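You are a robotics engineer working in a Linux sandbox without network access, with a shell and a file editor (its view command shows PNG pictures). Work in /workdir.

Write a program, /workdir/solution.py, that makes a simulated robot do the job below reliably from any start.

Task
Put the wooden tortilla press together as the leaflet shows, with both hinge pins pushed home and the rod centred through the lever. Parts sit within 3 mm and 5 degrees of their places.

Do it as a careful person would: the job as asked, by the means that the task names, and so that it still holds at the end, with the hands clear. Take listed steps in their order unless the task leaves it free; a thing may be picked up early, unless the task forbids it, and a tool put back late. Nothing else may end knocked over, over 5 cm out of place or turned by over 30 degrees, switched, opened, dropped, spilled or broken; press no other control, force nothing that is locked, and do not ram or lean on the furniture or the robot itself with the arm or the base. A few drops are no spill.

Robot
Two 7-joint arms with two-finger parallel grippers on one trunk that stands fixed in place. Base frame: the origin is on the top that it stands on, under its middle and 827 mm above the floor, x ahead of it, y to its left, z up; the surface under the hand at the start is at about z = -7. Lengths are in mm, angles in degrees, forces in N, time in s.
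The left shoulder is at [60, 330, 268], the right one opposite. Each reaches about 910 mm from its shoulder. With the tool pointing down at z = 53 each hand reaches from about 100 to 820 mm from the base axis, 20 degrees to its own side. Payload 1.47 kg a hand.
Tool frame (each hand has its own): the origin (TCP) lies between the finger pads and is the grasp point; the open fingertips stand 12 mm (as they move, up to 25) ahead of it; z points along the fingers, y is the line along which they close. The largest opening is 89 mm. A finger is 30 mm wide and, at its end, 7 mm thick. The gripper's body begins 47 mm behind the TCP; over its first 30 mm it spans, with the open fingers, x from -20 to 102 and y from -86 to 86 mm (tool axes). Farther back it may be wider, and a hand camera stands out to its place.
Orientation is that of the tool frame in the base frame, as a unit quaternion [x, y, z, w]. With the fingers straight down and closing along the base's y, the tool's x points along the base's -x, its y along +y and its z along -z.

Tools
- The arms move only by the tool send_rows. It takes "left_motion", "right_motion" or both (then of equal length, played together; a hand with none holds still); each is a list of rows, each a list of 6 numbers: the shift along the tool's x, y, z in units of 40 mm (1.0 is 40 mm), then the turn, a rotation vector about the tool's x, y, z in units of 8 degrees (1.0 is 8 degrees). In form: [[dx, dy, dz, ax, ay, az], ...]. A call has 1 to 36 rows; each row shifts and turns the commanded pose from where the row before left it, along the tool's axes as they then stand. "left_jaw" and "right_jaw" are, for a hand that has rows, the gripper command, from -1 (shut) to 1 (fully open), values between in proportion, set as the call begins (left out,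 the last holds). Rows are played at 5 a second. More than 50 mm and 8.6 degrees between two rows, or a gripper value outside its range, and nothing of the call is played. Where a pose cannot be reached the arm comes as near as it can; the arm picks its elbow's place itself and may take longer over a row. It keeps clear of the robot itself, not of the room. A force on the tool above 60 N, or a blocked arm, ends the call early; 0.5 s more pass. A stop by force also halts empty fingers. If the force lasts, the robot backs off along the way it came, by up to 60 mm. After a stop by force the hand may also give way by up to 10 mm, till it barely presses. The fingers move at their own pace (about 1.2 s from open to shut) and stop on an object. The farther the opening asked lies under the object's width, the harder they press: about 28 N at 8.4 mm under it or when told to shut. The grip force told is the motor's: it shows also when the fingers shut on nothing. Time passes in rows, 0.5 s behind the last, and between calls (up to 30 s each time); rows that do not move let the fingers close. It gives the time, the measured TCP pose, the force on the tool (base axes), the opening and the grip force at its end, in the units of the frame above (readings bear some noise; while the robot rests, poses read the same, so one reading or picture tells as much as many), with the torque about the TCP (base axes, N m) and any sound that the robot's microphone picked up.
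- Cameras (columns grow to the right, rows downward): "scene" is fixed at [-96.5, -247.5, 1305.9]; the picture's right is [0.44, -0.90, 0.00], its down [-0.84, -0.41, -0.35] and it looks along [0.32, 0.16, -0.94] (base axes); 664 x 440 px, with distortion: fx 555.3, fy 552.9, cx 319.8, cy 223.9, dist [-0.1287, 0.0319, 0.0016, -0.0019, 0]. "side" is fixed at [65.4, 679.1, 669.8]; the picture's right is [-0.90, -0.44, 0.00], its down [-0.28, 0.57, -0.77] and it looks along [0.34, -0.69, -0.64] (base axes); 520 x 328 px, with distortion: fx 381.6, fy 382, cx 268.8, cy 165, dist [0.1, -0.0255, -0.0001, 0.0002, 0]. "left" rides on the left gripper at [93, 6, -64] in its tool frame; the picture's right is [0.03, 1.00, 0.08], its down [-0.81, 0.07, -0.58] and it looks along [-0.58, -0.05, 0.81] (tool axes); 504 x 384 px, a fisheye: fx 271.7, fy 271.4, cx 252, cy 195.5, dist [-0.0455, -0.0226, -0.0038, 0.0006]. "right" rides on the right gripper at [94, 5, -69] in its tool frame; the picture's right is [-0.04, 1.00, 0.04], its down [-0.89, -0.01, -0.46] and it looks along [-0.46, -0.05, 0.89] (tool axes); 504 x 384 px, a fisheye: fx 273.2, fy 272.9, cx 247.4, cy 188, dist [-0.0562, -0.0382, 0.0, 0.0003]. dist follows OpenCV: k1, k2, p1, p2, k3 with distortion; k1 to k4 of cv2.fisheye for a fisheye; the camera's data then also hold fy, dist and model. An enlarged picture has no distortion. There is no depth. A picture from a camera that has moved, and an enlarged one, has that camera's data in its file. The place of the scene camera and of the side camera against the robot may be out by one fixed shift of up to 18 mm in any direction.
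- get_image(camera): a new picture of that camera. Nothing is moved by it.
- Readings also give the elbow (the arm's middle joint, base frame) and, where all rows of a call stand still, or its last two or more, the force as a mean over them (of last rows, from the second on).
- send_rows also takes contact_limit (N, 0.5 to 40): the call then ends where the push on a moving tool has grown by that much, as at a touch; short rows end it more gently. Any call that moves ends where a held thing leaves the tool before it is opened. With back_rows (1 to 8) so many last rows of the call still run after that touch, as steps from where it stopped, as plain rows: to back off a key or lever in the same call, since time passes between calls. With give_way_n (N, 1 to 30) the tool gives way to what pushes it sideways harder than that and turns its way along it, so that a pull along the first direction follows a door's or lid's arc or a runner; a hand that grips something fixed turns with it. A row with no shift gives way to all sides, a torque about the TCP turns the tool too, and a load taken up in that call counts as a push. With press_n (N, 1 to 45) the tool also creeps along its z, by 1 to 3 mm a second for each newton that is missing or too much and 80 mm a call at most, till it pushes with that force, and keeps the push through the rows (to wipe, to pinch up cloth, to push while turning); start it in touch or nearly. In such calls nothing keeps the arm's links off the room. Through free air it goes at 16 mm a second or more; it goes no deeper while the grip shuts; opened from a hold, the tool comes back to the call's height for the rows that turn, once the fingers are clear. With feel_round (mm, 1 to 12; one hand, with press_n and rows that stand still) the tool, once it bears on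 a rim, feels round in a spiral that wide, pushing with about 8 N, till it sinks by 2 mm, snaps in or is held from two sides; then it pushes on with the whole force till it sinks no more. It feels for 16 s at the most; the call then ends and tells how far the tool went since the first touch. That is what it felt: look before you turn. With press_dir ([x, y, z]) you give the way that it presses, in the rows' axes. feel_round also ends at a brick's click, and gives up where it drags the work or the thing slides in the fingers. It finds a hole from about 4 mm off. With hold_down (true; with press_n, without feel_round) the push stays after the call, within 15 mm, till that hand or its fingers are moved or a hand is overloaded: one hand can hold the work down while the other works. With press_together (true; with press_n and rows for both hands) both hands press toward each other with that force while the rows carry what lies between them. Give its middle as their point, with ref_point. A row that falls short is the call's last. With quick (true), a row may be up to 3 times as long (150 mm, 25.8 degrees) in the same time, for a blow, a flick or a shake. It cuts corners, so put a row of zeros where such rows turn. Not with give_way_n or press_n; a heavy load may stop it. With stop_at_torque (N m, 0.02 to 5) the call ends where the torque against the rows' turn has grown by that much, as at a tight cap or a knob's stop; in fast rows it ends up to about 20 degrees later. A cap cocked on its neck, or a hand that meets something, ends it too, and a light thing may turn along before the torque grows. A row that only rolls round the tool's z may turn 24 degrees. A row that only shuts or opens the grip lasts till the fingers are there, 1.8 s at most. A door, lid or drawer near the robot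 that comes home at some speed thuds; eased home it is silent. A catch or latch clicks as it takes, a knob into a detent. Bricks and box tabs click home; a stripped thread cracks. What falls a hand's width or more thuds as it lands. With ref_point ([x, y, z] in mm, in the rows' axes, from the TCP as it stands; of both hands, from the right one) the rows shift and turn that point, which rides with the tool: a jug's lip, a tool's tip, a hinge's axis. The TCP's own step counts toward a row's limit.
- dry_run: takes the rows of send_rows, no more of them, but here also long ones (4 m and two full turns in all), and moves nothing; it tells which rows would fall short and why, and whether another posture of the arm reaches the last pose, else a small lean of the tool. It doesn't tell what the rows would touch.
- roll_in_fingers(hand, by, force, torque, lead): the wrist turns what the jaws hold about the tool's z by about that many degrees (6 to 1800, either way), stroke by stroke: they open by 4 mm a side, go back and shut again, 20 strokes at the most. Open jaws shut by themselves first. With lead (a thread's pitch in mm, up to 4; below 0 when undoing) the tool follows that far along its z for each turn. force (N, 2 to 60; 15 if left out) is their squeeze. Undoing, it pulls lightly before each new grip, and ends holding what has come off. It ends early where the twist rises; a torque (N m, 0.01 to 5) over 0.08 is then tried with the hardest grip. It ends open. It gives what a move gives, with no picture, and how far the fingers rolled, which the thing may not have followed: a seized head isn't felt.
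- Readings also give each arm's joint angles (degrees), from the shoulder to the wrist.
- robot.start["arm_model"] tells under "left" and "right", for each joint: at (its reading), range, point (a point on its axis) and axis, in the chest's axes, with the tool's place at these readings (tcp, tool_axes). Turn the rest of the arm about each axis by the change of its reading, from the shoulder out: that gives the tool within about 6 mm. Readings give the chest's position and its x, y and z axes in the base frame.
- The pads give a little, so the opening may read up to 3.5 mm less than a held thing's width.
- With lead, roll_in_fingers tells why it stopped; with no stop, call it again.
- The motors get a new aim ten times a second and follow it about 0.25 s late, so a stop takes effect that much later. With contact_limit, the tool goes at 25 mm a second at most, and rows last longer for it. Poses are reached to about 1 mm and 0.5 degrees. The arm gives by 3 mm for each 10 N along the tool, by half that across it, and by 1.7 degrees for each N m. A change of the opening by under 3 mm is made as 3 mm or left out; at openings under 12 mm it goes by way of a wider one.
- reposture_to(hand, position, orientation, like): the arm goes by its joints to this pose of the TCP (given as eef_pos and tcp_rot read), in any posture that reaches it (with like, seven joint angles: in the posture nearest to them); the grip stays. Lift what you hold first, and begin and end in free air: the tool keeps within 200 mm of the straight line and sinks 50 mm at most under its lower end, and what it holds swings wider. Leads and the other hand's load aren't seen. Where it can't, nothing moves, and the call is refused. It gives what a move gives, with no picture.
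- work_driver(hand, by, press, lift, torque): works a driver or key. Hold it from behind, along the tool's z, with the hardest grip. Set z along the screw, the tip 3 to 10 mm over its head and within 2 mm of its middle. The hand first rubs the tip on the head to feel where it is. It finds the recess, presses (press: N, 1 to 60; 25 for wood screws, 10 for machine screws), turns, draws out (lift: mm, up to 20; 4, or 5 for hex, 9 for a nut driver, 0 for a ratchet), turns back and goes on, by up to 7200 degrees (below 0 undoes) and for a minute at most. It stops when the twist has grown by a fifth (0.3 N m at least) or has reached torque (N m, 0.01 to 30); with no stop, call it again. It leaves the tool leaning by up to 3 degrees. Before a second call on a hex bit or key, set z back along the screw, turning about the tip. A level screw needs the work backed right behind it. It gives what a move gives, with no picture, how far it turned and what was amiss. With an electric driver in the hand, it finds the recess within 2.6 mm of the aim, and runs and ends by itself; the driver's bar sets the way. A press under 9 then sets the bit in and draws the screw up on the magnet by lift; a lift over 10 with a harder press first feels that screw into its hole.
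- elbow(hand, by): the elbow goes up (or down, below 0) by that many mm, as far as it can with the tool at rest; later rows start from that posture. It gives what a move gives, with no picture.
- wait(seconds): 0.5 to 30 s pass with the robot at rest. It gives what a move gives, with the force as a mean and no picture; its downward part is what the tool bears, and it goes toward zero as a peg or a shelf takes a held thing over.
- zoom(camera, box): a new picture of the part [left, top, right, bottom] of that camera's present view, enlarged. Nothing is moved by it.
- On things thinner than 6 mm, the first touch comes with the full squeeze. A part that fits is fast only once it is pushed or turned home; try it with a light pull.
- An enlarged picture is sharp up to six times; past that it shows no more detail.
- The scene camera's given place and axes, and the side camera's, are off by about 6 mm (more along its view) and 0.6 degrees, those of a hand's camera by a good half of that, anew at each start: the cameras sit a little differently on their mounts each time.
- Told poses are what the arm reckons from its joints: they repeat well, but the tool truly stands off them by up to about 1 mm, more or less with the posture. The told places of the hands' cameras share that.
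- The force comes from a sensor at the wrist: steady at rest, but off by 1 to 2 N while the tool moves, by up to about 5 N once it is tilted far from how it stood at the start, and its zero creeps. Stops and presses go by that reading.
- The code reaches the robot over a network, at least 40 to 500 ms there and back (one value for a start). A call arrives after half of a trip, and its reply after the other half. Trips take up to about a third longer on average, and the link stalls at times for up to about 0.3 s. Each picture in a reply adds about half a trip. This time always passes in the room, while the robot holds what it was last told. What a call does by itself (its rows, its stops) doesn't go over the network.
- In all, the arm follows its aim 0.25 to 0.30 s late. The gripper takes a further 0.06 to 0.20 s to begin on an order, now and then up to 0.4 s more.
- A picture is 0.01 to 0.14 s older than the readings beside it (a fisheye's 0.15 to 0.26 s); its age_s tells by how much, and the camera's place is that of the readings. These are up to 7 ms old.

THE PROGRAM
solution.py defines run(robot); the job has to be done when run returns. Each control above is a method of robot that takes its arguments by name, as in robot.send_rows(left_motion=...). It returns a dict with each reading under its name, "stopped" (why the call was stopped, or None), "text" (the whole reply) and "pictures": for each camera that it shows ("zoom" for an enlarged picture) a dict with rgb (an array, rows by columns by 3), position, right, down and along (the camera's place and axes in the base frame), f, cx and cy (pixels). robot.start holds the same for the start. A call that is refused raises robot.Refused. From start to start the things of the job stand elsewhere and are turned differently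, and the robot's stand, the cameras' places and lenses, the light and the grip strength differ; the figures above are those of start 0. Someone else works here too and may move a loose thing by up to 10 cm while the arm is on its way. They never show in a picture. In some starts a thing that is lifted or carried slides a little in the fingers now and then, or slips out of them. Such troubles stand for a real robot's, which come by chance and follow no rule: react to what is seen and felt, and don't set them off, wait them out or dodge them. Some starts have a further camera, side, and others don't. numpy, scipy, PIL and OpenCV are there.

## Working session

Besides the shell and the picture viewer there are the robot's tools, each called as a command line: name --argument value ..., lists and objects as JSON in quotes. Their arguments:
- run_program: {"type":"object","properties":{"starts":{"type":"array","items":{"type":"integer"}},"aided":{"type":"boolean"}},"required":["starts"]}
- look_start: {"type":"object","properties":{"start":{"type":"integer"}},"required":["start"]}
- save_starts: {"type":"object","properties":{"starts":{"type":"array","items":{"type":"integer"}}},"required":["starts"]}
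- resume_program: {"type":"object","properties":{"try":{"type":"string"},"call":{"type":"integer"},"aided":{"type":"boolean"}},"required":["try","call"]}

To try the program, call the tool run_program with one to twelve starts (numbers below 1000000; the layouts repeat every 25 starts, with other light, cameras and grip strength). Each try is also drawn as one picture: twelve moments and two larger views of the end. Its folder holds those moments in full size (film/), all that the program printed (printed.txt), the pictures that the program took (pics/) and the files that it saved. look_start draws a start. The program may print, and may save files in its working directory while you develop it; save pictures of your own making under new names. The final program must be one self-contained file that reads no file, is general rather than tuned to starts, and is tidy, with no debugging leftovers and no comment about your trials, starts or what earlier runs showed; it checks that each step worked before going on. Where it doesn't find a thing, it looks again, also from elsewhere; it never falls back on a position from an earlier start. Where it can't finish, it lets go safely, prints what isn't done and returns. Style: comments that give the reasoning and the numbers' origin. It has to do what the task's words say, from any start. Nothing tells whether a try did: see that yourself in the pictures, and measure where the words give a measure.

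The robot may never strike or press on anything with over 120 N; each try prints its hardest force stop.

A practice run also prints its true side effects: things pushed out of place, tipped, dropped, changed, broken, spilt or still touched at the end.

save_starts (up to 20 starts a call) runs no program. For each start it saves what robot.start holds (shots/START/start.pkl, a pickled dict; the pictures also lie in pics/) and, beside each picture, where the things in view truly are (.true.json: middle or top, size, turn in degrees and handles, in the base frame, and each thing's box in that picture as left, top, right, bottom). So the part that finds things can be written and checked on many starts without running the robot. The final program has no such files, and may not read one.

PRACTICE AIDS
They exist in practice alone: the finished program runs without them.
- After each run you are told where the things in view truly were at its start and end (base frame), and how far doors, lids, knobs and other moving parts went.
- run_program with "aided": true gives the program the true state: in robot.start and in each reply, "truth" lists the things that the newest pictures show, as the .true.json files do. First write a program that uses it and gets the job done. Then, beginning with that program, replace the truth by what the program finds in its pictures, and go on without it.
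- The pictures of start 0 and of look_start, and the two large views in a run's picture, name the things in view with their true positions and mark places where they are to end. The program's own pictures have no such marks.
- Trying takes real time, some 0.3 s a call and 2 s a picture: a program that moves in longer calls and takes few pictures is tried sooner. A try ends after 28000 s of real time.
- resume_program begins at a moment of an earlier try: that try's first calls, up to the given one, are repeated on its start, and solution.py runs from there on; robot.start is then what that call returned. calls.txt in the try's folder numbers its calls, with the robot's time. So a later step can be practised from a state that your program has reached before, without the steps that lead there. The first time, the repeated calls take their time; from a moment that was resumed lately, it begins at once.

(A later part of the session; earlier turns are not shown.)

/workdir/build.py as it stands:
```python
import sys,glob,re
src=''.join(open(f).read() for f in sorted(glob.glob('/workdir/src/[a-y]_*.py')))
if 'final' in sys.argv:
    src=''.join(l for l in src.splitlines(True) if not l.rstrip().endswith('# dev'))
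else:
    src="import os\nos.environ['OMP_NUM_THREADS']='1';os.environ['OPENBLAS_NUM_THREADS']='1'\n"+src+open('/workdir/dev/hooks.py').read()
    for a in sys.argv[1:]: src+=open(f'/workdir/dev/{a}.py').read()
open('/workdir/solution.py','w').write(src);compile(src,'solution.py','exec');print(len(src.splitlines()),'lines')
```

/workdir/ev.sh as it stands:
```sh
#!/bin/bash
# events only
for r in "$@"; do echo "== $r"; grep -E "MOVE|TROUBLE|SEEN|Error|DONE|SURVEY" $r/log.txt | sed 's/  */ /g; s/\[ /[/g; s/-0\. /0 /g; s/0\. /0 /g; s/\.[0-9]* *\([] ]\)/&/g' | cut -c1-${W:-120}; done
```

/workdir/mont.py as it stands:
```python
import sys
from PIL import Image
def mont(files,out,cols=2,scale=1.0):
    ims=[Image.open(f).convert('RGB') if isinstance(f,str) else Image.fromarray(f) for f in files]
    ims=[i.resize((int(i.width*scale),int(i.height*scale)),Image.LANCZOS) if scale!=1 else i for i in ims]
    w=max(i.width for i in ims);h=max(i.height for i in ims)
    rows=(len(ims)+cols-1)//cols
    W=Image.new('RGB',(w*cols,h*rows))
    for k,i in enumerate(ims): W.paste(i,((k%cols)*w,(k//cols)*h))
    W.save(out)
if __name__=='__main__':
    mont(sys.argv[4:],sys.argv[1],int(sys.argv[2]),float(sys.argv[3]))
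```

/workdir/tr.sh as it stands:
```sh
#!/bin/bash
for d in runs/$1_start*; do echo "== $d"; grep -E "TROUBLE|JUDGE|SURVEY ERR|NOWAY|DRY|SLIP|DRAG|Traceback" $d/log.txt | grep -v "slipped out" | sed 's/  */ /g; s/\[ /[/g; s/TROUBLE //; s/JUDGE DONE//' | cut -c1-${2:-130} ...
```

```bash
cd /workdir && timeout 280 python dev/t_dry.py 22 | cut -c1-200; cat dev/det.sh det.sh 2>/dev/null | head; python build.py; cp -r src /tmp/src_039; cat dev/hooks.py | head -60; pgrep -a python
```

```text
start 22
   undone [] 69s routes 152 3s max 0.2s legs [  0 122  19  11] shR1 shR1 plR1 piL4 piL1 piL20s piL11s piR4 piR0 taR1 taL2 leL1 roL4 roL0
(python dev/t_det.py 025_start0 1 2 025_start3 025_start4 5 > /tmp/a.txt 2>&1 & python dev/t_det.py 6 7 8 9 025_start10 11 > /tmp/b.txt 2>&1; wait); cat /tmp/a.txt /tmp/b.txt | sed 's/\b0\././g'
2614 lines


# ---- dev hooks ----
import os, pickle, time, traceback
np.set_printoptions(suppress=True, linewidth=200, precision=2)
_t0 = time.time(); _n = [0]
def note(*a):
    with open('log.txt', 'a') as f: print(f'{time.time()-_t0:4.0f}', *a, file=f)
def show(tag, views, things, others):
    ims = []
    for v in views:
        im = (255*(v.rgb/255.)**0.7).astype('u1')
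        for t in things:
            L = carry(t.T, t.shape.outline(carry(inv(t.T), v.T[:3, 3]))[:, :3]); L = L[v.shows(L, others + [o for o in things if o is not t])]
            u = np.round(v.pixels(L)).astype(int); im[u[:, 1], u[:, 0]] = (0, 255, 0)
        ims.append(cv2.resize(im, (504, 504)))
    _n[0] += 1
    pickle.dump(dict(tag=tag,views=[dict(rgb=cv2.imencode('.png',v.rgb)[1],T=v.T,f=v.f,cast=v.cast,c=v.centre,near=[(t.kind,t.shape.boxes,t.T) for t in v.near]) for v in views[-4:]],things=[(t.kind,t.T) for t in things],others=[(t.kind,t.T) for t in others],scale=_job[0].bench.scale),open(f'f{_n[0]:03d}.pkl','wb'))
    if ims: cv2.imwrite(f'f{_n[0]:03d}_{tag}.jpg', np.hstack(ims[-4:])[..., ::-1], [cv2.IMWRITE_JPEG_QUALITY, 90]); note('   pic', _n[0])
_run = run; _job = []; _init = Job.__init__
def _init2(self, robot): _job.append(self); _init(self, robot)
Job.__init__ = _init2
def run(robot):
    try: _run(robot)
    except BaseException:
        note(traceback.format_exc()); raise SystemExit('crash, see log')
def keep_survey(job, overviews):
    _n[0] += 1; b = job.bench; views = sum(overviews, [])
    pickle.dump(dict(tag='survey',sizes=[len(o) for o in overviews],table=b.table,views=[dict(rgb=cv2.imencode('.png',v.rgb)[1],T=v.T,f=v.f,cast=v.cast,c=v.centre,near=[(t.kind,t.shape.boxes,t.T) for t in v.near]) for v in views],things=[(t.kind,t.T) for t in b.press],others=[(t.kind,t.T) for t in b.fixed+b.loose],scale=b.scale),open(f'f{_n[0]:03d}.pkl','wb')); note('   survey pic', _n[0])
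    if _n[0] == 1:
        pickle.dump({k: v for k, v in job.robot.start.items()}, open('start.pkl', 'wb'))
_KIND={'press base':'base','short hinge post':'short post','tall lever post':'tall post','hinge pin':'pin','pressing plate':'plate','press lever':'lever','lever rod':'rod','tortilla press board':'board'}
def _truth(robot, cams=('scene',)):
    out = []
    for c in cams:
        tr = robot.get_image(camera=c).get('truth') or []
        if isinstance(tr, dict): tr = tr.get('things') or [x for v in tr.values() for x in (v['things'] if isinstance(v, dict) else v)]
        out += [x for x in tr if x['name'] in _KIND and not any(o['centre'] == x['centre'] and o['name'] == x['name'] for o in out)]
    return out
def _judge(robot):
    tr = _truth(robot, ('scene', _job[0].hand.name))
    b = [x for x in tr if x['name'] == 'press base']
    if not b: return
    s = b[0]['size'][1] / 270; seats = [t for v in leaflet_steps(s).values() for t in v]
    def errs(d):
        B = pose(at=b[0]['centre']) @ turn(Z, b[0]['yaw'] + d)
        return [(_KIND[x['name']], min(np.linalg.norm((B @ t.T)[:3, 3] - x['centre']) for t in seats if t.kind == _KIND[x['name']])) for x in tr if _KIND[x['name']] in [t.kind for t in seats]]
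    E = min((errs(d) for d in np.linspace(-.5, .5, 11)), key=lambda E: sum(min(e, 5) ** 2 for _, e in E))
    note('JUDGE DONE', len(E), ' '.join(f'{k[:5]} {e:.1f}' for k, e in E))
_withdraw = Job.withdraw
def _withdraw2(self):
    _withdraw(self)
    try: _judge(self.robot)
    except Exception: note(traceback.format_exc())
Job.withdraw = _withdraw2
_keep = keep_survey
def keep_survey(job, overviews):
    _keep(job, overviews)
    try:
        f = f'f{_n[0]:03d}.pkl'; D = pickle.load(open(f, 'rb')); D['truth'] = _truth(job.robot); pickle.dump(D, open(f, 'wb')); _tr[:] = D['truth']
```

run_program --starts '[122,147,113,120,134,129,115,127,121,136,112,117]'

```text
start 122: the program ran to its end; ended at 2228 s after 1251 calls; force stops 0; side effects: none; picture: runs/039_start122/film.png
truly, at the start (base frame, mm): press base middle [389.0, -37.0, 16.0], turned -98.0 degrees; short hinge post middle [552.0, -147.0, 15.0], turned -27.0 degrees; tall lever post middle [224.0, -43.0, 36.0], turned -145.0 degrees; hinge pin middle [558.0, 136.0, 9.0], turned -138.0 degrees; short hinge post middle [394.0, -395.0, 25.0], turned 82.0 degrees; tall lever post middle [234.0, -196.0, 46.0], turned 33.0 degrees; hinge pin middle [177.0, -334.0, -1.0], turned 83.0 degrees; pressing plate middle [344.0, 206.0, 24.0], turned 20.0 degrees; press lever middle [372.0, -195.0, 13.0], turned -113.0 degrees; lever rod middle [240.0, -280.0, 15.0], turned 82.0 degrees; tortilla press board middle [398.0, -39.0, 5.0], turned -98.0 degrees; tortilla press leaflet middle [705.0, 12.0, 125.0], turned -92.0 degrees
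truly, at the end (base frame, mm): press base middle [390.0, -36.0, 16.0], turned -98.0 degrees; short hinge post middle [502.0, 14.0, 36.0], turned -98.0 degrees; tall lever post middle [282.0, -44.0, 57.0], turned 82.0 degrees; hinge pin middle [485.0, -111.0, 43.0], turned -98.0 degrees; short hinge post middle [485.0, -114.0, 36.0], turned -98.0 degrees; tall lever post middle [287.0, -1.0, 57.0], turned 83.0 degrees; hinge pin middle [501.0, 12.0, 43.0], turned 83.0 degrees; pressing plate middle [408.0, -38.0, 52.0], turned -98.0 degrees; press lever middle [389.0, -36.0, 85.0], turned -97.0 degrees; lever rod middle [285.0, -23.0, 84.0], turned -97.0 degrees

start 147: the program ran to its end; ended at 2340 s after 1610 calls; force stops 0; side effects: none; picture: runs/039_start147/film.png
truly, at the start (base frame, mm): press base middle [389.0, -37.0, 16.0], turned -98.0 degrees; short hinge post middle [552.0, -147.0, 15.0], turned -27.0 degrees; tall lever post middle [224.0, -43.0, 36.0], turned -145.0 degrees; hinge pin middle [558.0, 136.0, 9.0], turned -138.0 degrees; short hinge post middle [394.0, -395.0, 25.0], turned 82.0 degrees; tall lever post middle [234.0, -196.0, 46.0], turned 33.0 degrees; hinge pin middle [158.0, -329.0, 0.0], turned 97.0 degrees; pressing plate middle [344.0, 206.0, 24.0], turned 20.0 degrees; press lever middle [372.0, -195.0, 13.0], turned -113.0 degrees; lever rod middle [240.0, -280.0, 15.0], turned 82.0 degrees; tortilla press board middle [398.0, -39.0, 5.0], turned -98.0 degrees; tortilla press leaflet middle [705.0, 12.0, 125.0], turned -92.0 degrees
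truly, at the end (base frame, mm): press base middle [389.0, -39.0, 16.0], turned -98.0 degrees; short hinge post middle [501.0, 10.0, 36.0], turned 82.0 degrees; tall lever post middle [224.0, -43.0, 36.0], turned -145.0 degrees; hinge pin middle [501.0, 7.0, 43.0], turned 82.0 degrees; short hinge post middle [483.0, -118.0, 36.0], turned -98.0 degrees; tall lever post middle [234.0, -197.0, 46.0], turned 33.0 degrees; hinge pin middle [158.0, -329.0, 0.0], turned 97.0 degrees; pressing plate middle [407.0, -41.0, 52.0], turned -99.0 degrees; press lever middle [371.0, -196.0, 13.0], turned -113.0 degrees; lever rod middle [240.0, -281.0, 15.0], turned 82.0 degrees
Gave up: no hand can bring a pin to its place
Not done: hinge pins pushed home; tall posts in the close-set mortises; lever between the tall posts; rod centred through the lever

start 113: the program ran to its end; ended at 987 s after 660 calls; force stops 0; side effects: none; picture: runs/039_start113/film.png
truly, at the start (base frame, mm): press base middle [346.0, -5.0, 15.0], turned -86.0 degrees; short hinge post middle [484.0, -235.0, 24.0], turned -82.0 degrees; tall lever post middle [478.0, -176.0, 46.0], turned 58.0 degrees; hinge pin middle [402.0, 268.0, 7.0], turned 14.0 degrees; short hinge post middle [407.0, -358.0, 24.0], turned 111.0 degrees; tall lever post middle [219.0, -312.0, 46.0], turned 132.0 degrees; hinge pin middle [361.0, -362.0, 7.0], turned -105.0 degrees; pressing plate middle [264.0, 234.0, 23.0], turned -14.0 degrees; press lever middle [305.0, -169.0, 11.0], turned 74.0 degrees; lever rod middle [245.0, -290.0, 14.0], turned -86.0 degrees; tortilla press leaflet middle [670.0, 2.0, 123.0], turned -87.0 degrees; tortilla press board middle [356.0, -4.0, 3.0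], turned -86.0 degrees
truly, at the end (base frame, mm): press base middle [347.0, -5.0, 15.0], turned -86.0 degrees; short hinge post middle [451.0, 70.0, 36.0], turned -86.0 degrees; tall lever post middle [234.0, 11.0, 58.0], turned 94.0 degrees; hinge pin middle [451.0, 67.0, 43.0], turned 94.0 degrees; short hinge post middle [460.0, -65.0, 36.0], turned 94.0 degrees; tall lever post middle [237.0, -35.0, 58.0], turned -86.0 degrees; hinge pin middle [459.0, -62.0, 43.0], turned -86.0 degrees; pressing plate middle [365.0, -3.0, 53.0], turned -86.0 degrees; press lever middle [345.0, -6.0, 86.0], turned -86.0 degrees; lever rod middle [235.0, -12.0, 86.0], turned -86.0 degrees

start 120: the program ran to its end; ended at 4564 s after 3092 calls; force stops 0; side effects: none; picture: runs/039_start120/film.png
truly, at the start (base frame, mm): press base middle [318.0, 37.0, 23.0], turned 104.0 degrees; short hinge post middle [514.0, 12.0, 22.0], turned -148.0 degrees; tall lever post middle [528.0, -215.0, 44.0], turned -142.0 degrees; hinge pin middle [480.0, 398.0, 11.0], turned -127.0 degrees; short hinge post middle [289.0, -295.0, 32.0], turned -105.0 degrees; tall lever post middle [198.0, -269.0, 53.0], turned 122.0 degrees; hinge pin middle [419.0, -244.0, 15.0], turned -86.0 degrees; pressing plate middle [285.0, 268.0, 31.0], turned 41.0 degrees; press lever middle [348.0, -143.0, 19.0], turned 93.0 degrees; lever rod middle [229.0, -250.0, 22.0], turned -86.0 degrees; tortilla press board middle [338.0, 33.0, 11.0], turned -86.0 degrees; tortilla press leaflet middle [654.0, 88.0, 131.0], turned -86.0 degrees
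truly, at the end (base frame, mm): press base middle [317.0, 38.0, 23.0], turned 104.0 degrees; short hinge post middle [195.0, 77.0, 44.0], turned -76.0 degrees; tall lever post middle [492.0, -9.0, 25.0], turned 165.0 degrees; hinge pin middle [196.0, 75.0, 50.0], turned 104.0 degrees; short hinge post middle [228.0, -53.0, 44.0], turned 104.0 degrees; tall lever post middle [419.0, 86.0, 65.0], turned 104.0 degrees; hinge pin middle [227.0, -50.0, 50.0], turned -76.0 degrees; pressing plate middle [298.0, 34.0, 60.0], turned 104.0 degrees; press lever middle [338.0, 219.0, 19.0], turned -178.0 degrees; lever rod middle [496.0, -39.0, 24.0], turned -15.0 degrees
Gave up: the hand met something
Not done: tall posts in the close-set mortises; lever between the tall posts; rod centred through the lever

start 134: the simulator could not run this start; take another

start 129: the program ran to its end; ended at 1241 s after 743 calls; force stops 0; side effects: none; picture: runs/039_start129/film.png
truly, at the start (base frame, mm): press base middle [364.0, 5.0, 22.0], turned -95.0 degrees; short hinge post middle [449.0, -196.0, 30.0], turned -54.0 degrees; tall lever post middle [545.0, 23.0, 42.0], turned -114.0 degrees; hinge pin middle [563.0, 242.0, 5.0], turned -83.0 degrees; short hinge post middle [293.0, -211.0, 30.0], turned -88.0 degrees; tall lever post middle [140.0, -123.0, 8.0], turned 165.0 degrees; hinge pin middle [424.0, -366.0, 12.0], turned -57.0 degrees; pressing plate middle [349.0, 267.0, 29.0], turned 68.0 degrees; press lever middle [502.0, -293.0, 18.0], turned -7.0 degrees; lever rod middle [230.0, -247.0, 21.0], turned 85.0 degrees; tortilla press leaflet middle [682.0, -135.0, 131.0], turned -96.0 degrees; tortilla press board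 middle [374.0, 4.0, 10.0], turned -95.0 degrees
truly, at the end (base frame, mm): press base middle [365.0, 6.0, 22.0], turned -95.0 degrees; short hinge post middle [473.0, 61.0, 42.0], turned 85.0 degrees; tall lever post middle [259.0, -7.0, 62.0], turned -94.0 degrees; hinge pin middle [473.0, 58.0, 48.0], turned 85.0 degrees; short hinge post middle [462.0, -66.0, 42.0], turned -95.0 degrees; tall lever post middle [263.0, 36.0, 62.0], turned -95.0 degrees; hinge pin middle [462.0, -63.0, 48.0], turned -95.0 degrees; pressing plate middle [383.0, 4.0, 58.0], turned -95.0 degrees; press lever middle [364.0, 7.0, 89.0], turned -94.0 degrees; lever rod middle [261.0, 15.0, 89.0], turned 85.0 degrees

start 115: the program ran to its end; ended at 1427 s after 835 calls; force stops 0; side effects: none; picture: runs/039_start115/film.png
truly, at the start (base frame, mm): press base middle [349.0, -4.0, 21.0], turned -95.0 degrees; short hinge post middle [498.0, -237.0, 29.0], turned 147.0 degrees; tall lever post middle [243.0, -186.0, 50.0], turned -47.0 degrees; hinge pin middle [510.0, 101.0, 10.0], turned 110.0 degrees; short hinge post middle [176.0, -195.0, 20.0], turned -67.0 degrees; tall lever post middle [546.0, -166.0, 22.0], turned -151.0 degrees; hinge pin middle [403.0, -338.0, 13.0], turned -88.0 degrees; pressing plate middle [332.0, 295.0, 28.0], turned 36.0 degrees; press lever middle [334.0, -141.0, 17.0], turned 74.0 degrees; lever rod middle [222.0, -257.0, 20.0], turned 89.0 degrees; tortilla press leaflet middle [668.0, -110.0, 129.0], turned -87.0 degrees; tortilla press board middle [348.0, 10.0, 9.0], turned -91.0 degrees
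truly, at the end (base frame, mm): press base middle [350.0, -4.0, 21.0], turned -95.0 degrees; short hinge post middle [460.0, 51.0, 41.0], turned 85.0 degrees; tall lever post middle [245.0, 27.0, 62.0], turned -95.0 degrees; hinge pin middle [460.0, 48.0, 48.0], turned 85.0 degrees; short hinge post middle [448.0, -78.0, 41.0], turned -95.0 degrees; tall lever post middle [241.0, -16.0, 62.0], turned -95.0 degrees; hinge pin middle [448.0, -76.0, 48.0], turned -95.0 degrees; pressing plate middle [368.0, -5.0, 57.0], turned -95.0 degrees; press lever middle [349.0, -5.0, 90.0], turned -95.0 degrees; lever rod middle [243.0, 6.0, 89.0], turned -95.0 degrees

start 127: the program ran to its end; ended at 1511 s after 886 calls; force stops 0; side effects: none; picture: runs/039_start127/film.png
truly, at the start (base frame, mm): press base middle [353.0, 132.0, 19.0], turned 99.0 degrees; short hinge post middle [426.0, -49.0, 27.0], turned -31.0 degrees; tall lever post middle [358.0, -342.0, 48.0], turned -56.0 degrees; hinge pin middle [469.0, 345.0, 8.0], turned -173.0 degrees; short hinge post middle [370.0, -224.0, 27.0], turned 92.0 degrees; tall lever post middle [444.0, -249.0, 48.0], turned -39.0 degrees; hinge pin middle [287.0, -334.0, 11.0], turned -129.0 degrees; pressing plate middle [302.0, 346.0, 26.0], turned -179.0 degrees; press lever middle [298.0, -88.0, 15.0], turned -39.0 degrees; lever rod middle [236.0, -250.0, 18.0], turned -84.0 degrees; tortilla press board middle [332.0, 26.0, 7.0], turned -84.0 degrees; tortilla press leaflet middle [649.0, 68.0, 128.0], turned -87.0 degrees
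truly, at the end (base frame, mm): press base middle [353.0, 131.0, 19.0], turned 99.0 degrees; short hinge post middle [260.0, 51.0, 39.0], turned 101.0 degrees; tall lever post middle [454.0, 170.0, 60.0], turned -82.0 degrees; hinge pin middle [240.0, 176.0, 46.0], turned 97.0 degrees; short hinge post middle [240.0, 178.0, 39.0], turned -83.0 degrees; tall lever post middle [461.0, 127.0, 60.0], turned -81.0 degrees; hinge pin middle [260.0, 54.0, 45.0], turned -79.0 degrees; pressing plate middle [333.0, 129.0, 55.0], turned 99.0 degrees; press lever middle [353.0, 131.0, 87.0], turned 100.0 degrees; lever rod middle [457.0, 148.0, 86.0], turned 99.0 degrees
truly, parts that move: mill setting screw turns from 0 (shut) to 180 (open) degrees: 42 at the start, 42 to 42 on the way, 42 at the end

start 121: the program ran to its end; ended at 1306 s after 778 calls; force stops 0; side effects: none; picture: runs/039_start121/film.png
truly, at the start (base frame, mm): press base middle [337.0, 2.0, 14.0], turned -89.0 degrees; short hinge post middle [303.0, -196.0, 23.0], turned 34.0 degrees; tall lever post middle [512.0, -317.0, 35.0], turned -108.0 degrees; hinge pin middle [590.0, -41.0, -3.0], turned -58.0 degrees; short hinge post middle [225.0, -371.0, 23.0], turned 104.0 degrees; tall lever post middle [480.0, -198.0, 45.0], turned -38.0 degrees; hinge pin middle [416.0, -286.0, 7.0], turned 22.0 degrees; pressing plate middle [343.0, 220.0, 22.0], turned -88.0 degrees; press lever middle [331.0, -148.0, 10.0], turned 97.0 degrees; lever rod middle [208.0, -277.0, 13.0], turned -91.0 degrees; tortilla press leaflet middle [715.0, -15.0, 123.0], turned -96.0 degrees; tortilla press board middle [337.0, -6.0, 2.0], turned -91.0 degrees
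truly, at the end (base frame, mm): press base middle [338.0, 4.0, 14.0], turned -89.0 degrees; short hinge post middle [446.0, -61.0, 35.0], turned 90.0 degrees; tall lever post middle [229.0, 24.0, 56.0], turned -89.0 degrees; hinge pin middle [444.0, 69.0, 42.0], turned 91.0 degrees; short hinge post middle [444.0, 72.0, 35.0], turned 91.0 degrees; tall lever post middle [229.0, -20.0, 56.0], turned 91.0 degrees; hinge pin middle [446.0, -58.0, 42.0], turned -90.0 degrees; pressing plate middle [357.0, 5.0, 51.0], turned -90.0 degrees; press lever middle [337.0, 5.0, 84.0], turned -89.0 degrees; lever rod middle [229.0, 3.0, 84.0], turned -89.0 degrees

start 136: the program ran to its end; ended at 1124 s after 686 calls; force stops 0; side effects: none; picture: runs/039_start136/film.png
truly, at the start (base frame, mm): press base middle [331.0, 29.0, 13.0], turned -88.0 degrees; short hinge post middle [265.0, -251.0, 22.0], turned 47.0 degrees; tall lever post middle [416.0, -315.0, 42.0], turned -117.0 degrees; hinge pin middle [468.0, 175.0, 4.0], turned -136.0 degrees; short hinge post middle [505.0, -28.0, 12.0], turned 114.0 degrees; tall lever post middle [326.0, -262.0, 42.0], turned -127.0 degrees; hinge pin middle [176.0, -332.0, -3.0], turned 62.0 degrees; pressing plate middle [230.0, 263.0, 21.0], turned 11.0 degrees; press lever middle [355.0, -101.0, 10.0], turned 99.0 degrees; lever rod middle [230.0, -245.0, 12.0], turned -86.0 degrees; tortilla press board middle [329.0, 23.0, 2.0], turned -86.0 degrees; tortilla press leaflet middle [688.0, -17.0, 123.0], turned -74.0 degrees
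truly, at the end (base frame, mm): press base middle [332.0, 28.0, 13.0], turned -88.0 degrees; short hinge post middle [437.0, -31.0, 33.0], turned 92.0 degrees; tall lever post middle [227.0, 45.0, 53.0], turned -88.0 degrees; hinge pin middle [431.0, 93.0, 39.0], turned 92.0 degrees; short hinge post middle [431.0, 95.0, 33.0], turned -88.0 degrees; tall lever post middle [229.0, 3.0, 53.0], turned -88.0 degrees; hinge pin middle [436.0, -28.0, 40.0], turned -88.0 degrees; pressing plate middle [349.0, 29.0, 49.0], turned -88.0 degrees; press lever middle [331.0, 28.0, 80.0], turned -87.0 degrees; lever rod middle [228.0, 24.0, 80.0], turned -87.0 degrees

start 112: the program ran to its end; ended at 1292 s after 732 calls; force stops 0; side effects: none; picture: runs/039_start112/film.png
truly, at the start (base frame, mm): press base middle [368.0, 1.0, 21.0], turned -76.0 degrees; short hinge post middle [250.0, -358.0, 30.0], turned -75.0 degrees; tall lever post middle [542.0, -304.0, 42.0], turned 14.0 degrees; hinge pin middle [439.0, 143.0, 14.0], turned -176.0 degrees; short hinge post middle [551.0, -76.0, 9.0], turned 18.0 degrees; tall lever post middle [338.0, -358.0, 52.0], turned 161.0 degrees; hinge pin middle [418.0, -359.0, 14.0], turned -100.0 degrees; pressing plate middle [398.0, 278.0, 29.0], turned -175.0 degrees; press lever middle [298.0, -173.0, 17.0], turned 97.0 degrees; lever rod middle [241.0, -273.0, 20.0], turned -89.0 degrees; tortilla press leaflet middle [675.0, 11.0, 129.0], turned -91.0 degrees; tortilla press board middle [363.0, 3.0, 9.0], turned -89.0 degrees
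truly, at the end (base frame, mm): press base middle [368.0, 5.0, 21.0], turned -75.0 degrees; short hinge post middle [455.0, 96.0, 42.0], turned -75.0 degrees; tall lever post middle [256.0, -2.0, 63.0], turned -75.0 degrees; hinge pin middle [456.0, 94.0, 49.0], turned 105.0 degrees; short hinge post middle [489.0, -32.0, 42.0], turned 104.0 degrees; tall lever post middle [268.0, -45.0, 63.0], turned -75.0 degrees; hinge pin middle [488.0, -30.0, 49.0], turned -76.0 degrees; pressing plate middle [386.0, 9.0, 58.0], turned -75.0 degrees; press lever middle [366.0, 4.0, 92.0], turned -75.0 degrees; lever rod middle [262.0, -24.0, 91.0], turned -76.0 degrees

start 117: the program ran to its end; ended at 1549 s after 1054 calls; force stops 0; side effects: none; picture: runs/039_start117/film.png
truly, at the start (base frame, mm): press base middle [316.0, -11.0, 23.0], turned -92.0 degrees; short hinge post middle [406.0, -280.0, 31.0], turned 72.0 degrees; tall lever post middle [425.0, -350.0, 52.0], turned 51.0 degrees; hinge pin middle [389.0, 127.0, 16.0], turned -155.0 degrees; short hinge post middle [322.0, -291.0, 31.0], turned -29.0 degrees; tall lever post middle [297.0, -361.0, 52.0], turned 176.0 degrees; hinge pin middle [269.0, -243.0, 16.0], turned 15.0 degrees; pressing plate middle [256.0, 311.0, 30.0], turned 98.0 degrees; press lever middle [366.0, -138.0, 19.0], turned -95.0 degrees; lever rod middle [205.0, -264.0, 22.0], turned -89.0 degrees; tortilla press leaflet middle [625.0, 59.0, 132.0], turned -89.0 degrees; tortilla press board middle [321.0, 0.0, 11.0], turned -89.0 degrees
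truly, at the end (base frame, mm): press base middle [317.0, -11.0, 23.0], turned -92.0 degrees; short hinge post middle [417.0, -78.0, 42.0], turned 87.0 degrees; tall lever post middle [213.0, 15.0, 63.0], turned 87.0 degrees; hinge pin middle [421.0, 47.0, 49.0], turned 88.0 degrees; short hinge post middle [421.0, 49.0, 42.0], turned 88.0 degrees; tall lever post middle [211.0, -28.0, 63.0], turned 88.0 degrees; hinge pin middle [417.0, -75.0, 49.0], turned -93.0 degrees; pressing plate middle [335.0, -10.0, 58.0], turned -92.0 degrees; press lever middle [316.0, -10.0, 90.0], turned -93.0 degrees; lever rod middle [212.0, -7.0, 89.0], turned -93.0 degrees
```

```bash
cd /workdir; bash tr.sh 039 | cut -c1-170; W=150 bash ev.sh runs/039_start120 | head -70
```

```text
== runs/039_start112
== runs/039_start113
== runs/039_start115
1059 Trouble('the pin lies otherwise than thought')
1440 SLIP at [408.3 -266.1 159.8] 0.0 stopped in row 7 (right hand): the held thing left the tool; the commanded pose is now the m
1915 Trouble('the pin lies otherwise than thought')
== runs/039_start117
1097 SLIP at [289.7 -235. 167.4] 0.0 stopped in row 6 (right hand): the held thing left the tool; the commanded pose is now the me
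1493 SLIP at [289. -236.1 119.8] 0.0 stopped in row 4 (right hand): the held thing left the tool; the commanded pose is now the me
2205 SLIP at [291.1 -161. 222.6] 0.0 stopped (right hand): the held thing left the tool; the commanded pose is now the measured on
== runs/039_start120
 803 Trouble('the pin lies otherwise than thought')
1445 SLIP at [417.1 -178.6 168.5] 0.0 stopped (left hand): the held thing left the tool; the commanded pose is now the measured on
1787 NoWay('the other hand cannot hold the press')
2517 Lost('the base is not where it was')
3066 Lost('no hand can bring a rod to its place')
3475 Lost('no hand can bring a rod to its place')
3880 Lost('the tall post is not where it was')
4150 Lost('the tall post has been moved')
4606 Lost('the hand met something')
4988 Lost('the hand met something')
5360 Lost('the lever is not where it was')
5909 Trouble('the lever lies otherwise than thought')
5996 Trouble('the tall post lies otherwise than thought')
6461 Lost('the hand met something')
6892 Lost('the hand met something')
7301 Lost('the hand met something')
7747 Lost('the hand met something')
8155 Lost('the hand met something')
== runs/039_start121
== runs/039_start122
1097 Lost('the short post has been moved')
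2325 Lost('no hand can bring a pin to its place')
3454 Trouble('the tall post has turned in the fingers')
3487 Lost('the tall post is not where it was')
== runs/039_start127
1099 Trouble('the pin lies otherwise than thought')
2419 SLIP at [391.9 -104.9 156.8] 0.0 stopped (left hand): the held thing left the tool; the commanded pose is now the measured on
== runs/039_start129
1535 Lost('the rod is not where it was')
== runs/039_start136
1009 Trouble('the pin lies otherwise than thought')
== runs/039_start147
 378 SLIP at [350.6 188.3 141.5] 0.0 stopped in row 5 (right hand): the held thing left the tool; the commanded pose is now the me
1062 SLIP at [547.6 126.2 151.2] 0.0 stopped in row 6 (left hand): the held thing left the tool; the commanded pose is now the mea
1292 Trouble('the pin lies otherwise than thought')
1735 Lost('no hand can bring a pin to its place')
2146 Lost('no hand can bring a pin to its place')
3058 Lost('no hand can bring a pin to its place')
3492 Lost('no hand can bring a pin to its place')
3996 Lost('no hand can bring a pin to its place')
4486 Lost('no hand can bring a pin to its place')
4913 Lost('no hand can bring a pin to its place')
5364 Lost('no hand can bring a pin to its place')
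6053 Lost('no hand can bring a pin to its place')
== runs/039_start120
 414 SURVEY 2 missing []
 416 MOVE short post right 0.48 [513.91 11.62 47.27] -> [196.07 75.91 43.48] True lean 0 0 [0 0 25.86] [0 1. -0.] 39.5944
 510 SEEN short post [0.64 0 0.01]
 511 MOVE short post left 2.44 [287.75 -295.73 58.03] -> [229.26 -54.49 43.04] True lean 0 0 [0 0 25.86] [0 1. -0.] 39.5944
 613 SEEN short post [0.48 0 0.21]
 614 MOVE plate right 2.6 [297.55 252.76 59. ] -> [298.05 34.17 60.07] True lean 0 0 [0 -20.15 29.15] [1. 0 -0.] 43.5268
 711 SEEN plate [0.69 0 0.08]
 763 MOVE pin left 5.8 [473.21 384.8 38.83] -> [232.32 -66.08 49.86] True lean 10 37 [-17.56 -2.9 22.05] [-1. 0 -0.] 33.6958
 803 TROUBLE Trouble('the pin lies otherwise than thought')
1035 MOVE pin left 7.51 [475.67 388.85 38.03] -> [191.91 88.96 50.77] True lean 20 37 [-17.56 -2.9 22.05] [-1. 0 -0.] 33.6958
1201 SEEN pin [14.95 1.25 1.09]
1209 MOVE pin left 3.16 [186.08 130.41 65.42] -> [196.5 73.09 50.55] True lean 21 21 [-43.08 4.33 16.17] [-0.97 0.07 0.25] 0
1296 SEEN pin [0.38 0 0.21]
1399 MOVE pin left 10.39 [415.03 -239.47 37.77] -> [360 60 67.35] False lean 10 10 [2.96 3.07 23.3 ] [-1. 0 -0.] 23.8648
1446 TROUBLE Lost('a part slipped out of the fingers')
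1709 SURVEY 2 missing []
1719 MOVE pin right 5.1 [469.08 -191.19 47.5 ] -> [232.52 -70.7 50.14] True lean 1 21 [-21.03 0 19.8 ] [0.97 0 0.26] 33.6958
1787 TROUBLE NoWay('the other hand cannot hold the press')
1793 MOVE pin right 0.76 [469.89 -190.3 48.71] -> [440 -60 14.69] False lean 1 9 [-20.14 0.1 20.43] [0.97 -0.01 0.26] 0
1823 SEEN pin None
1838 SEEN finally short post [0.61 0 0.04]
1838 SEEN finally short post [0.37 0 0.11]
1840 SEEN finally plate [0.85 0 0.34]
1841 SEEN finally pin [0.38 0 0.06]
1867 MOVE pin right 6.76 [429.99 -69.62 38.98] -> [233. -68.48 50.42] True lean 10 37 [-17.56 -2.9 22.05] [1. 0 -0.] 33.6958
1996 SEEN pin [15.67 0 0.62]
1999 MOVE pin right 3.27 [247.61 -111.56 66.57] -> [228.36 -51.71 49.83] True lean 15 15 [-47.05 -4.49 16.74] [-1. 0 -0.] 0
2089 SEEN pin [0.81 0.84 1.39]
2089 MOVE tall post right 0.67 [527.03 -216.53 90.63] -> [429.73 40.58 64.93] True lean 0 0 [0 0 47.52] [0 -1. -0.] 35.662
2160 SEEN tall post [0.28 0 0.06]
2161 MOVE tall post left 2.8 [199.85 -267.38 100.28] -> [419.26 84.62 64.69] True lean 15 15 [0 3.7 47.04] [0 0.97 -0.26] 35.662
2254 SEEN tall post [0.5 0 0.19]
2254 MOVE lever left 0.67 [348.65 -144.3 35.97] -> [317.54 38.15 93.64] True lean 0 0 [0 0 17.47] [0 -1. -0.] 38.6113
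2325 SEEN lever [0.28 0 0.05]
2334 MOVE rod left 4.41 [227.07 -246.21 39.71] -> [432.56 23.13 93.34] True lean 0 15 [-7. 0 17.94] [1. 0 -0.] 23.8648
2465 SEEN rod [78.92 5.38 3.82]
2476 MOVE rod left 3.53 [446.22 -18.37 106.6 ] -> [433.15 24.05 95.28] True lean 15 15 [-7. -4.61 17.2 ] [1. 0 -0.] 23.8648
2517 TROUBLE Lost('the base is not where it was')
2522 MOVE rod left 0.23 [445.87 -18.32 106.05] -> [439.85 -11.45 89.92] False lean 15 15 [-6.95 -4.3 16.63] [1. -0.01 -0.01] 0
2752 SURVEY 2 missing ['rod']
3017 SURVEY 4 missing []
3066 TROUBLE Lost('no hand can bring a rod to its place')
3228 SURVEY 2 missing ['rod']
3426 SURVEY 4 missing []
3475 TROUBLE Lost('no hand can bring a rod to its place')
3661 SURVEY 2 missing ['rod']
3850 SURVEY 4 missing []
3878 SEEN finally short post [0.55 0.67 0.3 ]
3878 SEEN finally short post [1.33 0 0.09]
3879 SEEN finally plate [0.67 0 0.04]
3879 SEEN finally pin [0.57 0.46 0.05]
3880 SEEN finally pin [1.61 0 0.49]
3880 TROUBLE Lost('the tall post is not where it was')
4106 SURVEY 2 missing []
4108 MOVE tall post right 7.37 [427.73 -54.85 65.86] -> [428.56 42.04 65.09] True lean 60 30 [-18.35 0 45.23] [-0.87 0 -0.5 ] 49.425399999999996
4150 TROUBLE Lost('the tall post has been moved')
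4386 SURVEY 2 missing ['rod']
4579 SURVEY 4 missing []
4580 MOVE tall post right 11.1 [436.92 -9.62 81.24] -> [507.38 -13.29 47.08] False lean 0 0 [-34.16 0 8.85] [0 0.98 -0.18] 0
4606 TROUBLE Lost('the hand met something')
4763 SURVEY 2 missing ['rod']
4959 SURVEY 4 missing []
4960 MOVE tall post right 10.84 [437.75 -9.31 81.06] -> [508.2 -13.07 46.9 ] False lean 0 0 [-34.16 0 8.85] [0 -0.82 -0.57] 0
4988 TROUBLE Lost('the hand met something')
5143 SURVEY 2 missing ['rod']
5334 SURVEY 4 missing []
5360 SEEN finally tall post [0.37 0 0.09]
5360 TROUBLE Lost('the lever is not where it was')
5667 SURVEY 2 missing ['rod']
```

```bash
cd /workdir && cat seg.sh; S='swing' bash seg.sh runs/039_start120 2380 2560 | cut -c1-190
```

```text
#!/bin/bash
awk -v a=$2 -v b=$3 '$1+0>=a && $1+0<=b' $1/log.txt | grep -v ${S:-swing} | sed 's/  */ /g; s/\[ /[/g; s/-0\. /0 /g; s/0\. /0 /g' | cut -c1-170
2380 refit press 1 0.55 [-0.14 -0.12 0.03 0 0 -0.01]
2380 pic 100
2381 glide l [3.7 0 -0.2 0 -0.1 0.2] err [0.1 -0.06 -0.31 -0.01 0.01 -0.16] F [-0.3 -0.6 -1. ] w 7.5 None 1262.2
2384 glide l [39.7 -0.1 0 0 0 0 ] err [-29.81 -0.24 -1.13 -0.01 -0.01 -0.32] F [0 -1.3 -0.5] w 7.5 nd): the force on the tool changed by as muc 1265.1
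2386 glide l [-0.5 0.2 0.7 0 0 0 ] err [-0.16 -0.29 -1.49 -0.03 0.17 -0.18] F [-0.2 -2. 2.5] w 7.5 None 1265.9
2389 glide l [30.3 -0.1 0 0 0 0 ] err [-29.91 -0.37 -1.5 -0.03 0.17 -0.18] F [-0.1 -1.9 2. ] w 7.5 d): the force on the tool changed by as much 1267.4
2390 glide l [-0.5 -1. -1.1 0 0 0 ] err [0.5 0.13 -0.24 -0.12 0.24 -0.19] F [1.1 -1.5 1.9] w 7.5 None 1268.5
2393 glide l [30.4 -0.1 0 0 0 0 ] err [-28.94 -0.09 -0.74 -0.03 0.17 -0.18] F [-0.1 -1.4 0.2] w 7.5 d): the force on the tool changed by as much 1269.9
2396 glide l [-0.5 2. 0.3 0 0 0 ] err [-0.81 -1.01 -0.99 0.04 0.24 -0.35] F [-1.1 -1.8 1.9] w 7.5 None 1271.1
2399 glide l [29.4 -0.1 0 0 0 0 ] err [-29.19 -1.13 -1.21 -0.03 0.15 -0.34] F [-0.4 -2. 2. ] w 7.5 d): the force on the tool changed by as much 1272.7
2402 glide l [-0.5 -1.8 1.5 0 0 0 ] err [-0.62 0.45 -1.95 -0.12 0.24 -0.19] F [0.7 -2. 3.2] w 7.5 None 1273.9
2405 glide l [29.7 -0.1 0 0 0 0 ] err [-29.04 0.41 -2.08 -0.03 0.15 -0.34] F [0.2 -2.4 2. ] w 7.5 d): the force on the tool changed by as much 1275.7
2408 glide l [-0.5 0.6 -2. 0 0 0 ] err [0.09 -0.35 0.72 0.04 0.24 -0.35] F [0 -2.1 2. ] w 7.5 None 1276.9
2410 glide l [29.5 -0.1 0 0 0 0 ] err [-28.65 -0.26 0.35 0.06 0.1 -0.17] F [0 -2. 0.1] w 7.5 d): the force on the tool changed by as much 1278.4
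2413 glide l [-0.5 1.4 2.7 0 0 0 ] err [-1.2 -0.92 -1.67 0.04 0.24 -0.35] F [-1.1 -3. 3.8] w 7.5 None 1279.8
2416 glide l [29.1 -0.1 0 0 0 0 ] err [-28.46 -0.87 -1.21 -0.03 0.15 -0.34] F [-0.3 -1.9 1.6] w 7.5 d): the force on the tool changed by as much 1281.7
2419 glide l [-0.5 -3. -1.1 0 0 0 ] err [-0.13 0.94 0.12 -0.04 0.16 -0.25] F [0.9 -1.5 2.3] w 7.5 None 1283.1
2422 glide l [29. -0.1 0 0 0 0 ] err [-27.99 0.73 -0.08 -0.02 0.16 -0.27] F [0.5 -2.7 1.8] w 7.5 d): the force on the tool changed by as much 1284.7
2424 glide l [-0.5 3.3 -1.3 0 0 0 ] err [0.24 0 0.61 -0.03 0.15 -0.34] F [-0.7 -1.5 0.7] w 7.5 None 1286.2
2429 glide l [28.5 -0.1 0 0 0 0 ] err [-21.56 -0.12 1.51 0.06 0.1 -0.17] F [-0.2 -0.7 -1. ] w 7.5 nd): the force on the tool changed by as muc 1288.7
2431 glide l [-0.5 -1.6 3.4 0 0 0 ] err [-0.21 0.14 -1.67 -0.19 0.15 -0.18] F [1.2 -0.1 3.4] w 7.5 None 1290.1
2433 glide l [22.1 -0.1 0 0 0 0 ] err [-22.32 -0.28 -1.09 -0.03 0.17 -0.18] F [-0.3 -0.6 1.8] w 7.5 d): the force on the tool changed by as much 1291.5
2436 glide l [-0.5 -1.2 -3.8 0 0 0 ] err [0.52 -0.07 1.47 0.06 0.1 -0.17] F [-0.1 -0.7 -1.5] w 7.5 None 1293.1
2447 glide l [22.8 -0.1 0 0 0 0 ] err [0.36 0.37 1.46 0.06 0.1 -0.17] F [0.3 -0.7 -0.8] w 7.5 None 1299.5
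2449 jaws 17.5 17.2 0.1 [-0.1 -0.8 -0.6] 1300.6
2449 glide l [-0.1 0 -35. 0 0 0 ] err [1.42 0.78 0.84 -0.1 0.1 -0.01] F [0 -0.7 -0.7] w 17.2 None 1301.6
2450 glide l [0 -4.4 -16.5 0 0 0 ] err [0.28 -0.09 0.66 -0.01 0.03 0 ] F [0.1 -0.2 -0.7] w 17.2 None 1302.6
2455 jaws 89.0 88.9 0.1 [-0.2 -0.3 -0.6] 1308.0
2458 jaws 89.0 88.9 0.1 [-0.6 -0.8 -1. ] 1310.9
2461 refit press 2 0.64 [1.96 -0.55 2.26 0 0 0.24]
2461 pic 101
2462 base alone 0.95 [-0.33 -0.07 -0.26 0 0 -0.02]
2465 level 0.38 [-0.32 1.16 -0.61 0 0.26 -0.52] free 0.5 [-0.38 2.1 -2.13 -0.03 0.27 -0.81]
2465 refit rod 2 0.5 0.8 [-34.95 0.53 -3.84 0 -3.6 -0.73]
2465 pic 102
2465 SEEN rod [78.92 5.38 3.82]
2476 MOVE rod left 3.53 [446.22 -18.37 106.6 ] -> [433.15 24.05 95.28] True lean 15 15 [-7. -4.61 17.2 ] [1. 0 -0.] 23.8648
2480 jaws 89.0 88.9 0.0 [0.2 -0.6 -0.7] 1318.3
2483 jaws 89.0 88.9 0.0 [0.5 -0.5 -0.5] 1321.3
2486 refit press 2 0.72 [-0.35 1.09 -1.84 0 0 -0.66]
2486 pic 103
2486 base alone 0.92 [-0.76 -0.58 0.13 0 0 0.36]
2489 jaws 89.0 88.9 0.0 [-0.3 -0.4 -1. ] 1325.4
2493 jaws 89.0 88.9 0.1 [0.8 -1.2 -0.3] 1329.0
2496 refit rod 2 0.47 0.67 [0.41 0.1 0.26 0 -0.08 -0.02]
2496 pic 104
2498 jaws 23.9 23.9 0.1 [0.6 -1.7 -0.5] 1332.6
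2501 glide l [-1.7 14.8 22.7 0 0 0 ] err [0.03 -0.12 0.5 -0.12 -0.05 -0.15] F [0 -0.6 -0.7] w 23.9 None 1337.5
2504 refit rod 3 0.51 0.74 [-0.32 -0.09 -0.23 0 -0.06 -0.01]
2504 pic 105
2505 glide l [-0.8 0.1 7.2 0 0.1 0 ] err [0.29 -0.28 -0.29 -0.12 -0.1 -0.14] F [-0.1 -0.5 -0.6] w 23.9 None 1340.2
2506 glide l [-1.7 0 25.6 0 0 0 ] err [0.18 -0.6 0.71 -0.12 -0.1 -0.14] F [0 -0.7 -0.8] w 23.9 None 1342.0
2508 jaws 0 7.5 27.6 [0.3 -0.7 -0.6] 1343.5
2510 glide l [3.9 -14.9 -55.5 0 0 0 ] err [0.38 -0.56 -0.09 -0.19 -0.19 -0.14] F [-0.3 -0.6 -1.6] w 7.5 None 1344.7
2515 in hand rod 0.59 1.0 [0.21 0.15 0.05 0 0.01 -0.47]
2515 pic 106
2515 glance 94
2517 refit press 1 0.3 [1.52 0.16 0.02 0 0 0.2 ]
2517 pic 107
2517 TROUBLE Lost('the base is not where it was')
2522 MOVE rod left 0.23 [445.87 -18.32 106.05] -> [439.85 -11.45 89.92] False lean 15 15 [-6.95 -4.3 16.63] [1. -0.01 -0.01] 0
2532 in hand rod 0.56 0.999 [-0.21 0.07 0.7 0 -7.92 -0.23]
2532 pic 108
2537 glide l [-1.9 -0.4 -1.7 0 7.9 0.2] err [-0.11 -0.23 -0.02 -0.01 -0.05 -0.02] F [-0.2 -0.8 -1.3] w 7.5 None 1355.6
2541 glide l [-9.1 12.2 44.7 0 0 0 ] err [-0.13 -0.35 0.29 -0.01 -0.05 -0.02] F [0 -0.4 -1.4] w 7.5 None 1358.2
2547 glide l [-3.1 4.1 15.1 0 0 0 ] err [0.39 -0.88 -1.05 -0.03 0.27 -0.15] F [-0.5 -1.1 1.4] w 7.5 None 1361.7
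2549 jaws 17.5 17.2 0.0 [0.2 -0.6 -0.9] 1362.7
2551 glide l [6.5 0 -34.4 0 0 0 ] err [0.83 0.04 0.37 -0.14 -0.24 -0.17] F [0 -0.4 -0.7] w 17.2 None 1363.7
2552 glide l [5.7 -7.6 -27.9 0 0 0 ] err [0.84 -0.26 0.08 0 -0.2 0.01] F [0 -0.1 -0.9] w 17.2 None 1364.8
2557 jaws 89.0 88.4 0.1 [0.1 -0.8 -0.7] 1372.1
2559 jaws 89.0 88.4 0.0 [0 -0.5 -0.4] 1374.5
```

```bash
cd /workdir && S='swing' bash seg.sh runs/039_start120 2334 2381 | cut -c1-150; R=runs/039_start120; python mont.py v/a120.jpg 2 0.8 $R/f099_*.jpg $R/f100_*.jpg $R/f101_*.jpg $R/f102_*.jpg $R/f106_*.jpg $R/f107_*.jpg
```

```text
2334 MOVE rod left 4.41 [227.07 -246.21 39.71] -> [432.56 23.13 93.34] True lean 0 15 [-7. 0 17.94] [1. 0 -0.] 23.8648
2339 jaws 89.0 88.9 0.1 [-0.7 -0.6 -0.8] 1221.7
2341 jaws 89.0 88.9 0.1 [0.1 -0.8 -0.8] 1224.8
2344 refit press 2 0.69 [-0.52 -0.15 -0.11 0 0 -0.05]
2344 pic 94
2344 base alone 0.98 [0.35 -0.23 0.01 0 0 0 ]
2348 jaws 89.0 88.9 0.0 [-0.2 -0.8 -0.7] 1230.9
2351 jaws 89.0 88.9 0.0 [-0.3 -1.3 -0.7] 1233.9
2353 refit rod 2 0.95 1.0 [-3.42 1.03 0.79 0 0.01 0.89]
2353 pic 95
2355 jaws 23.9 23.9 0.1 [-0.4 -0.5 -0.7] 1237.4
2359 glide l [0 0 94.6 0 0 0 ] err [-0.07 0.31 0.16 0 0.01 0.26] F [-0.3 -0.9 -0.3] w 23.9 None 1243.3
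2360 refit rod 3 0.92 0.99 [0.14 0.14 0.17 0 -0.03 0.02]
2360 pic 96
2361 glide l [0.1 -0.1 6.8 0 0 0 ] err [0.39 0.6 -0.58 0.08 0.06 0.28] F [0.3 -0.8 -0.6] w 23.9 None 1246.0
2362 glide l [0 0 16.3 0 0 0 ] err [-0.21 0.56 0.46 0.08 0.06 0.28] F [-0.2 -1.1 -0.4] w 23.9 None 1247.4
2364 jaws 0 7.5 28.5 [-0.2 -0.9 -0.5] 1248.9
2366 glide l [0 0 -117.7 0 0 0 ] err [-0.61 0.53 0.32 0 -0.02 0.28] F [0.2 -0.8 -1.1] w 7.5 None 1250.5
2371 in hand rod 0.81 0.997 [0.57 -0.2 0.19 0 0.06 -0.01]
2371 pic 97
2371 glance 97
2373 refit press 1 0.65 [-0.54 0.31 0 0 0 -0.03]
2373 pic 98
2376 glide l [-1.3 14. 51.3 0 0 0.1] err [0.26 -0.21 0.12 -0.01 -0.06 0.06] F [-0.2 -0.8 -0.7] w 7.5 None 1259.3
2378 in hand rod 0.73 0.994 [0.19 0.06 0.18 0 0.08 -0.21]
2378 pic 99
2378 glance 71
2380 refit press 1 0.55 [-0.14 -0.12 0.03 0 0 -0.01]
2380 pic 100
2381 glide l [3.7 0 -0.2 0 -0.1 0.2] err [0.1 -0.06 -0.31 -0.01 0.01 -0.16] F [-0.3 -0.6 -1. ] w 7.5 None 1262.2
```

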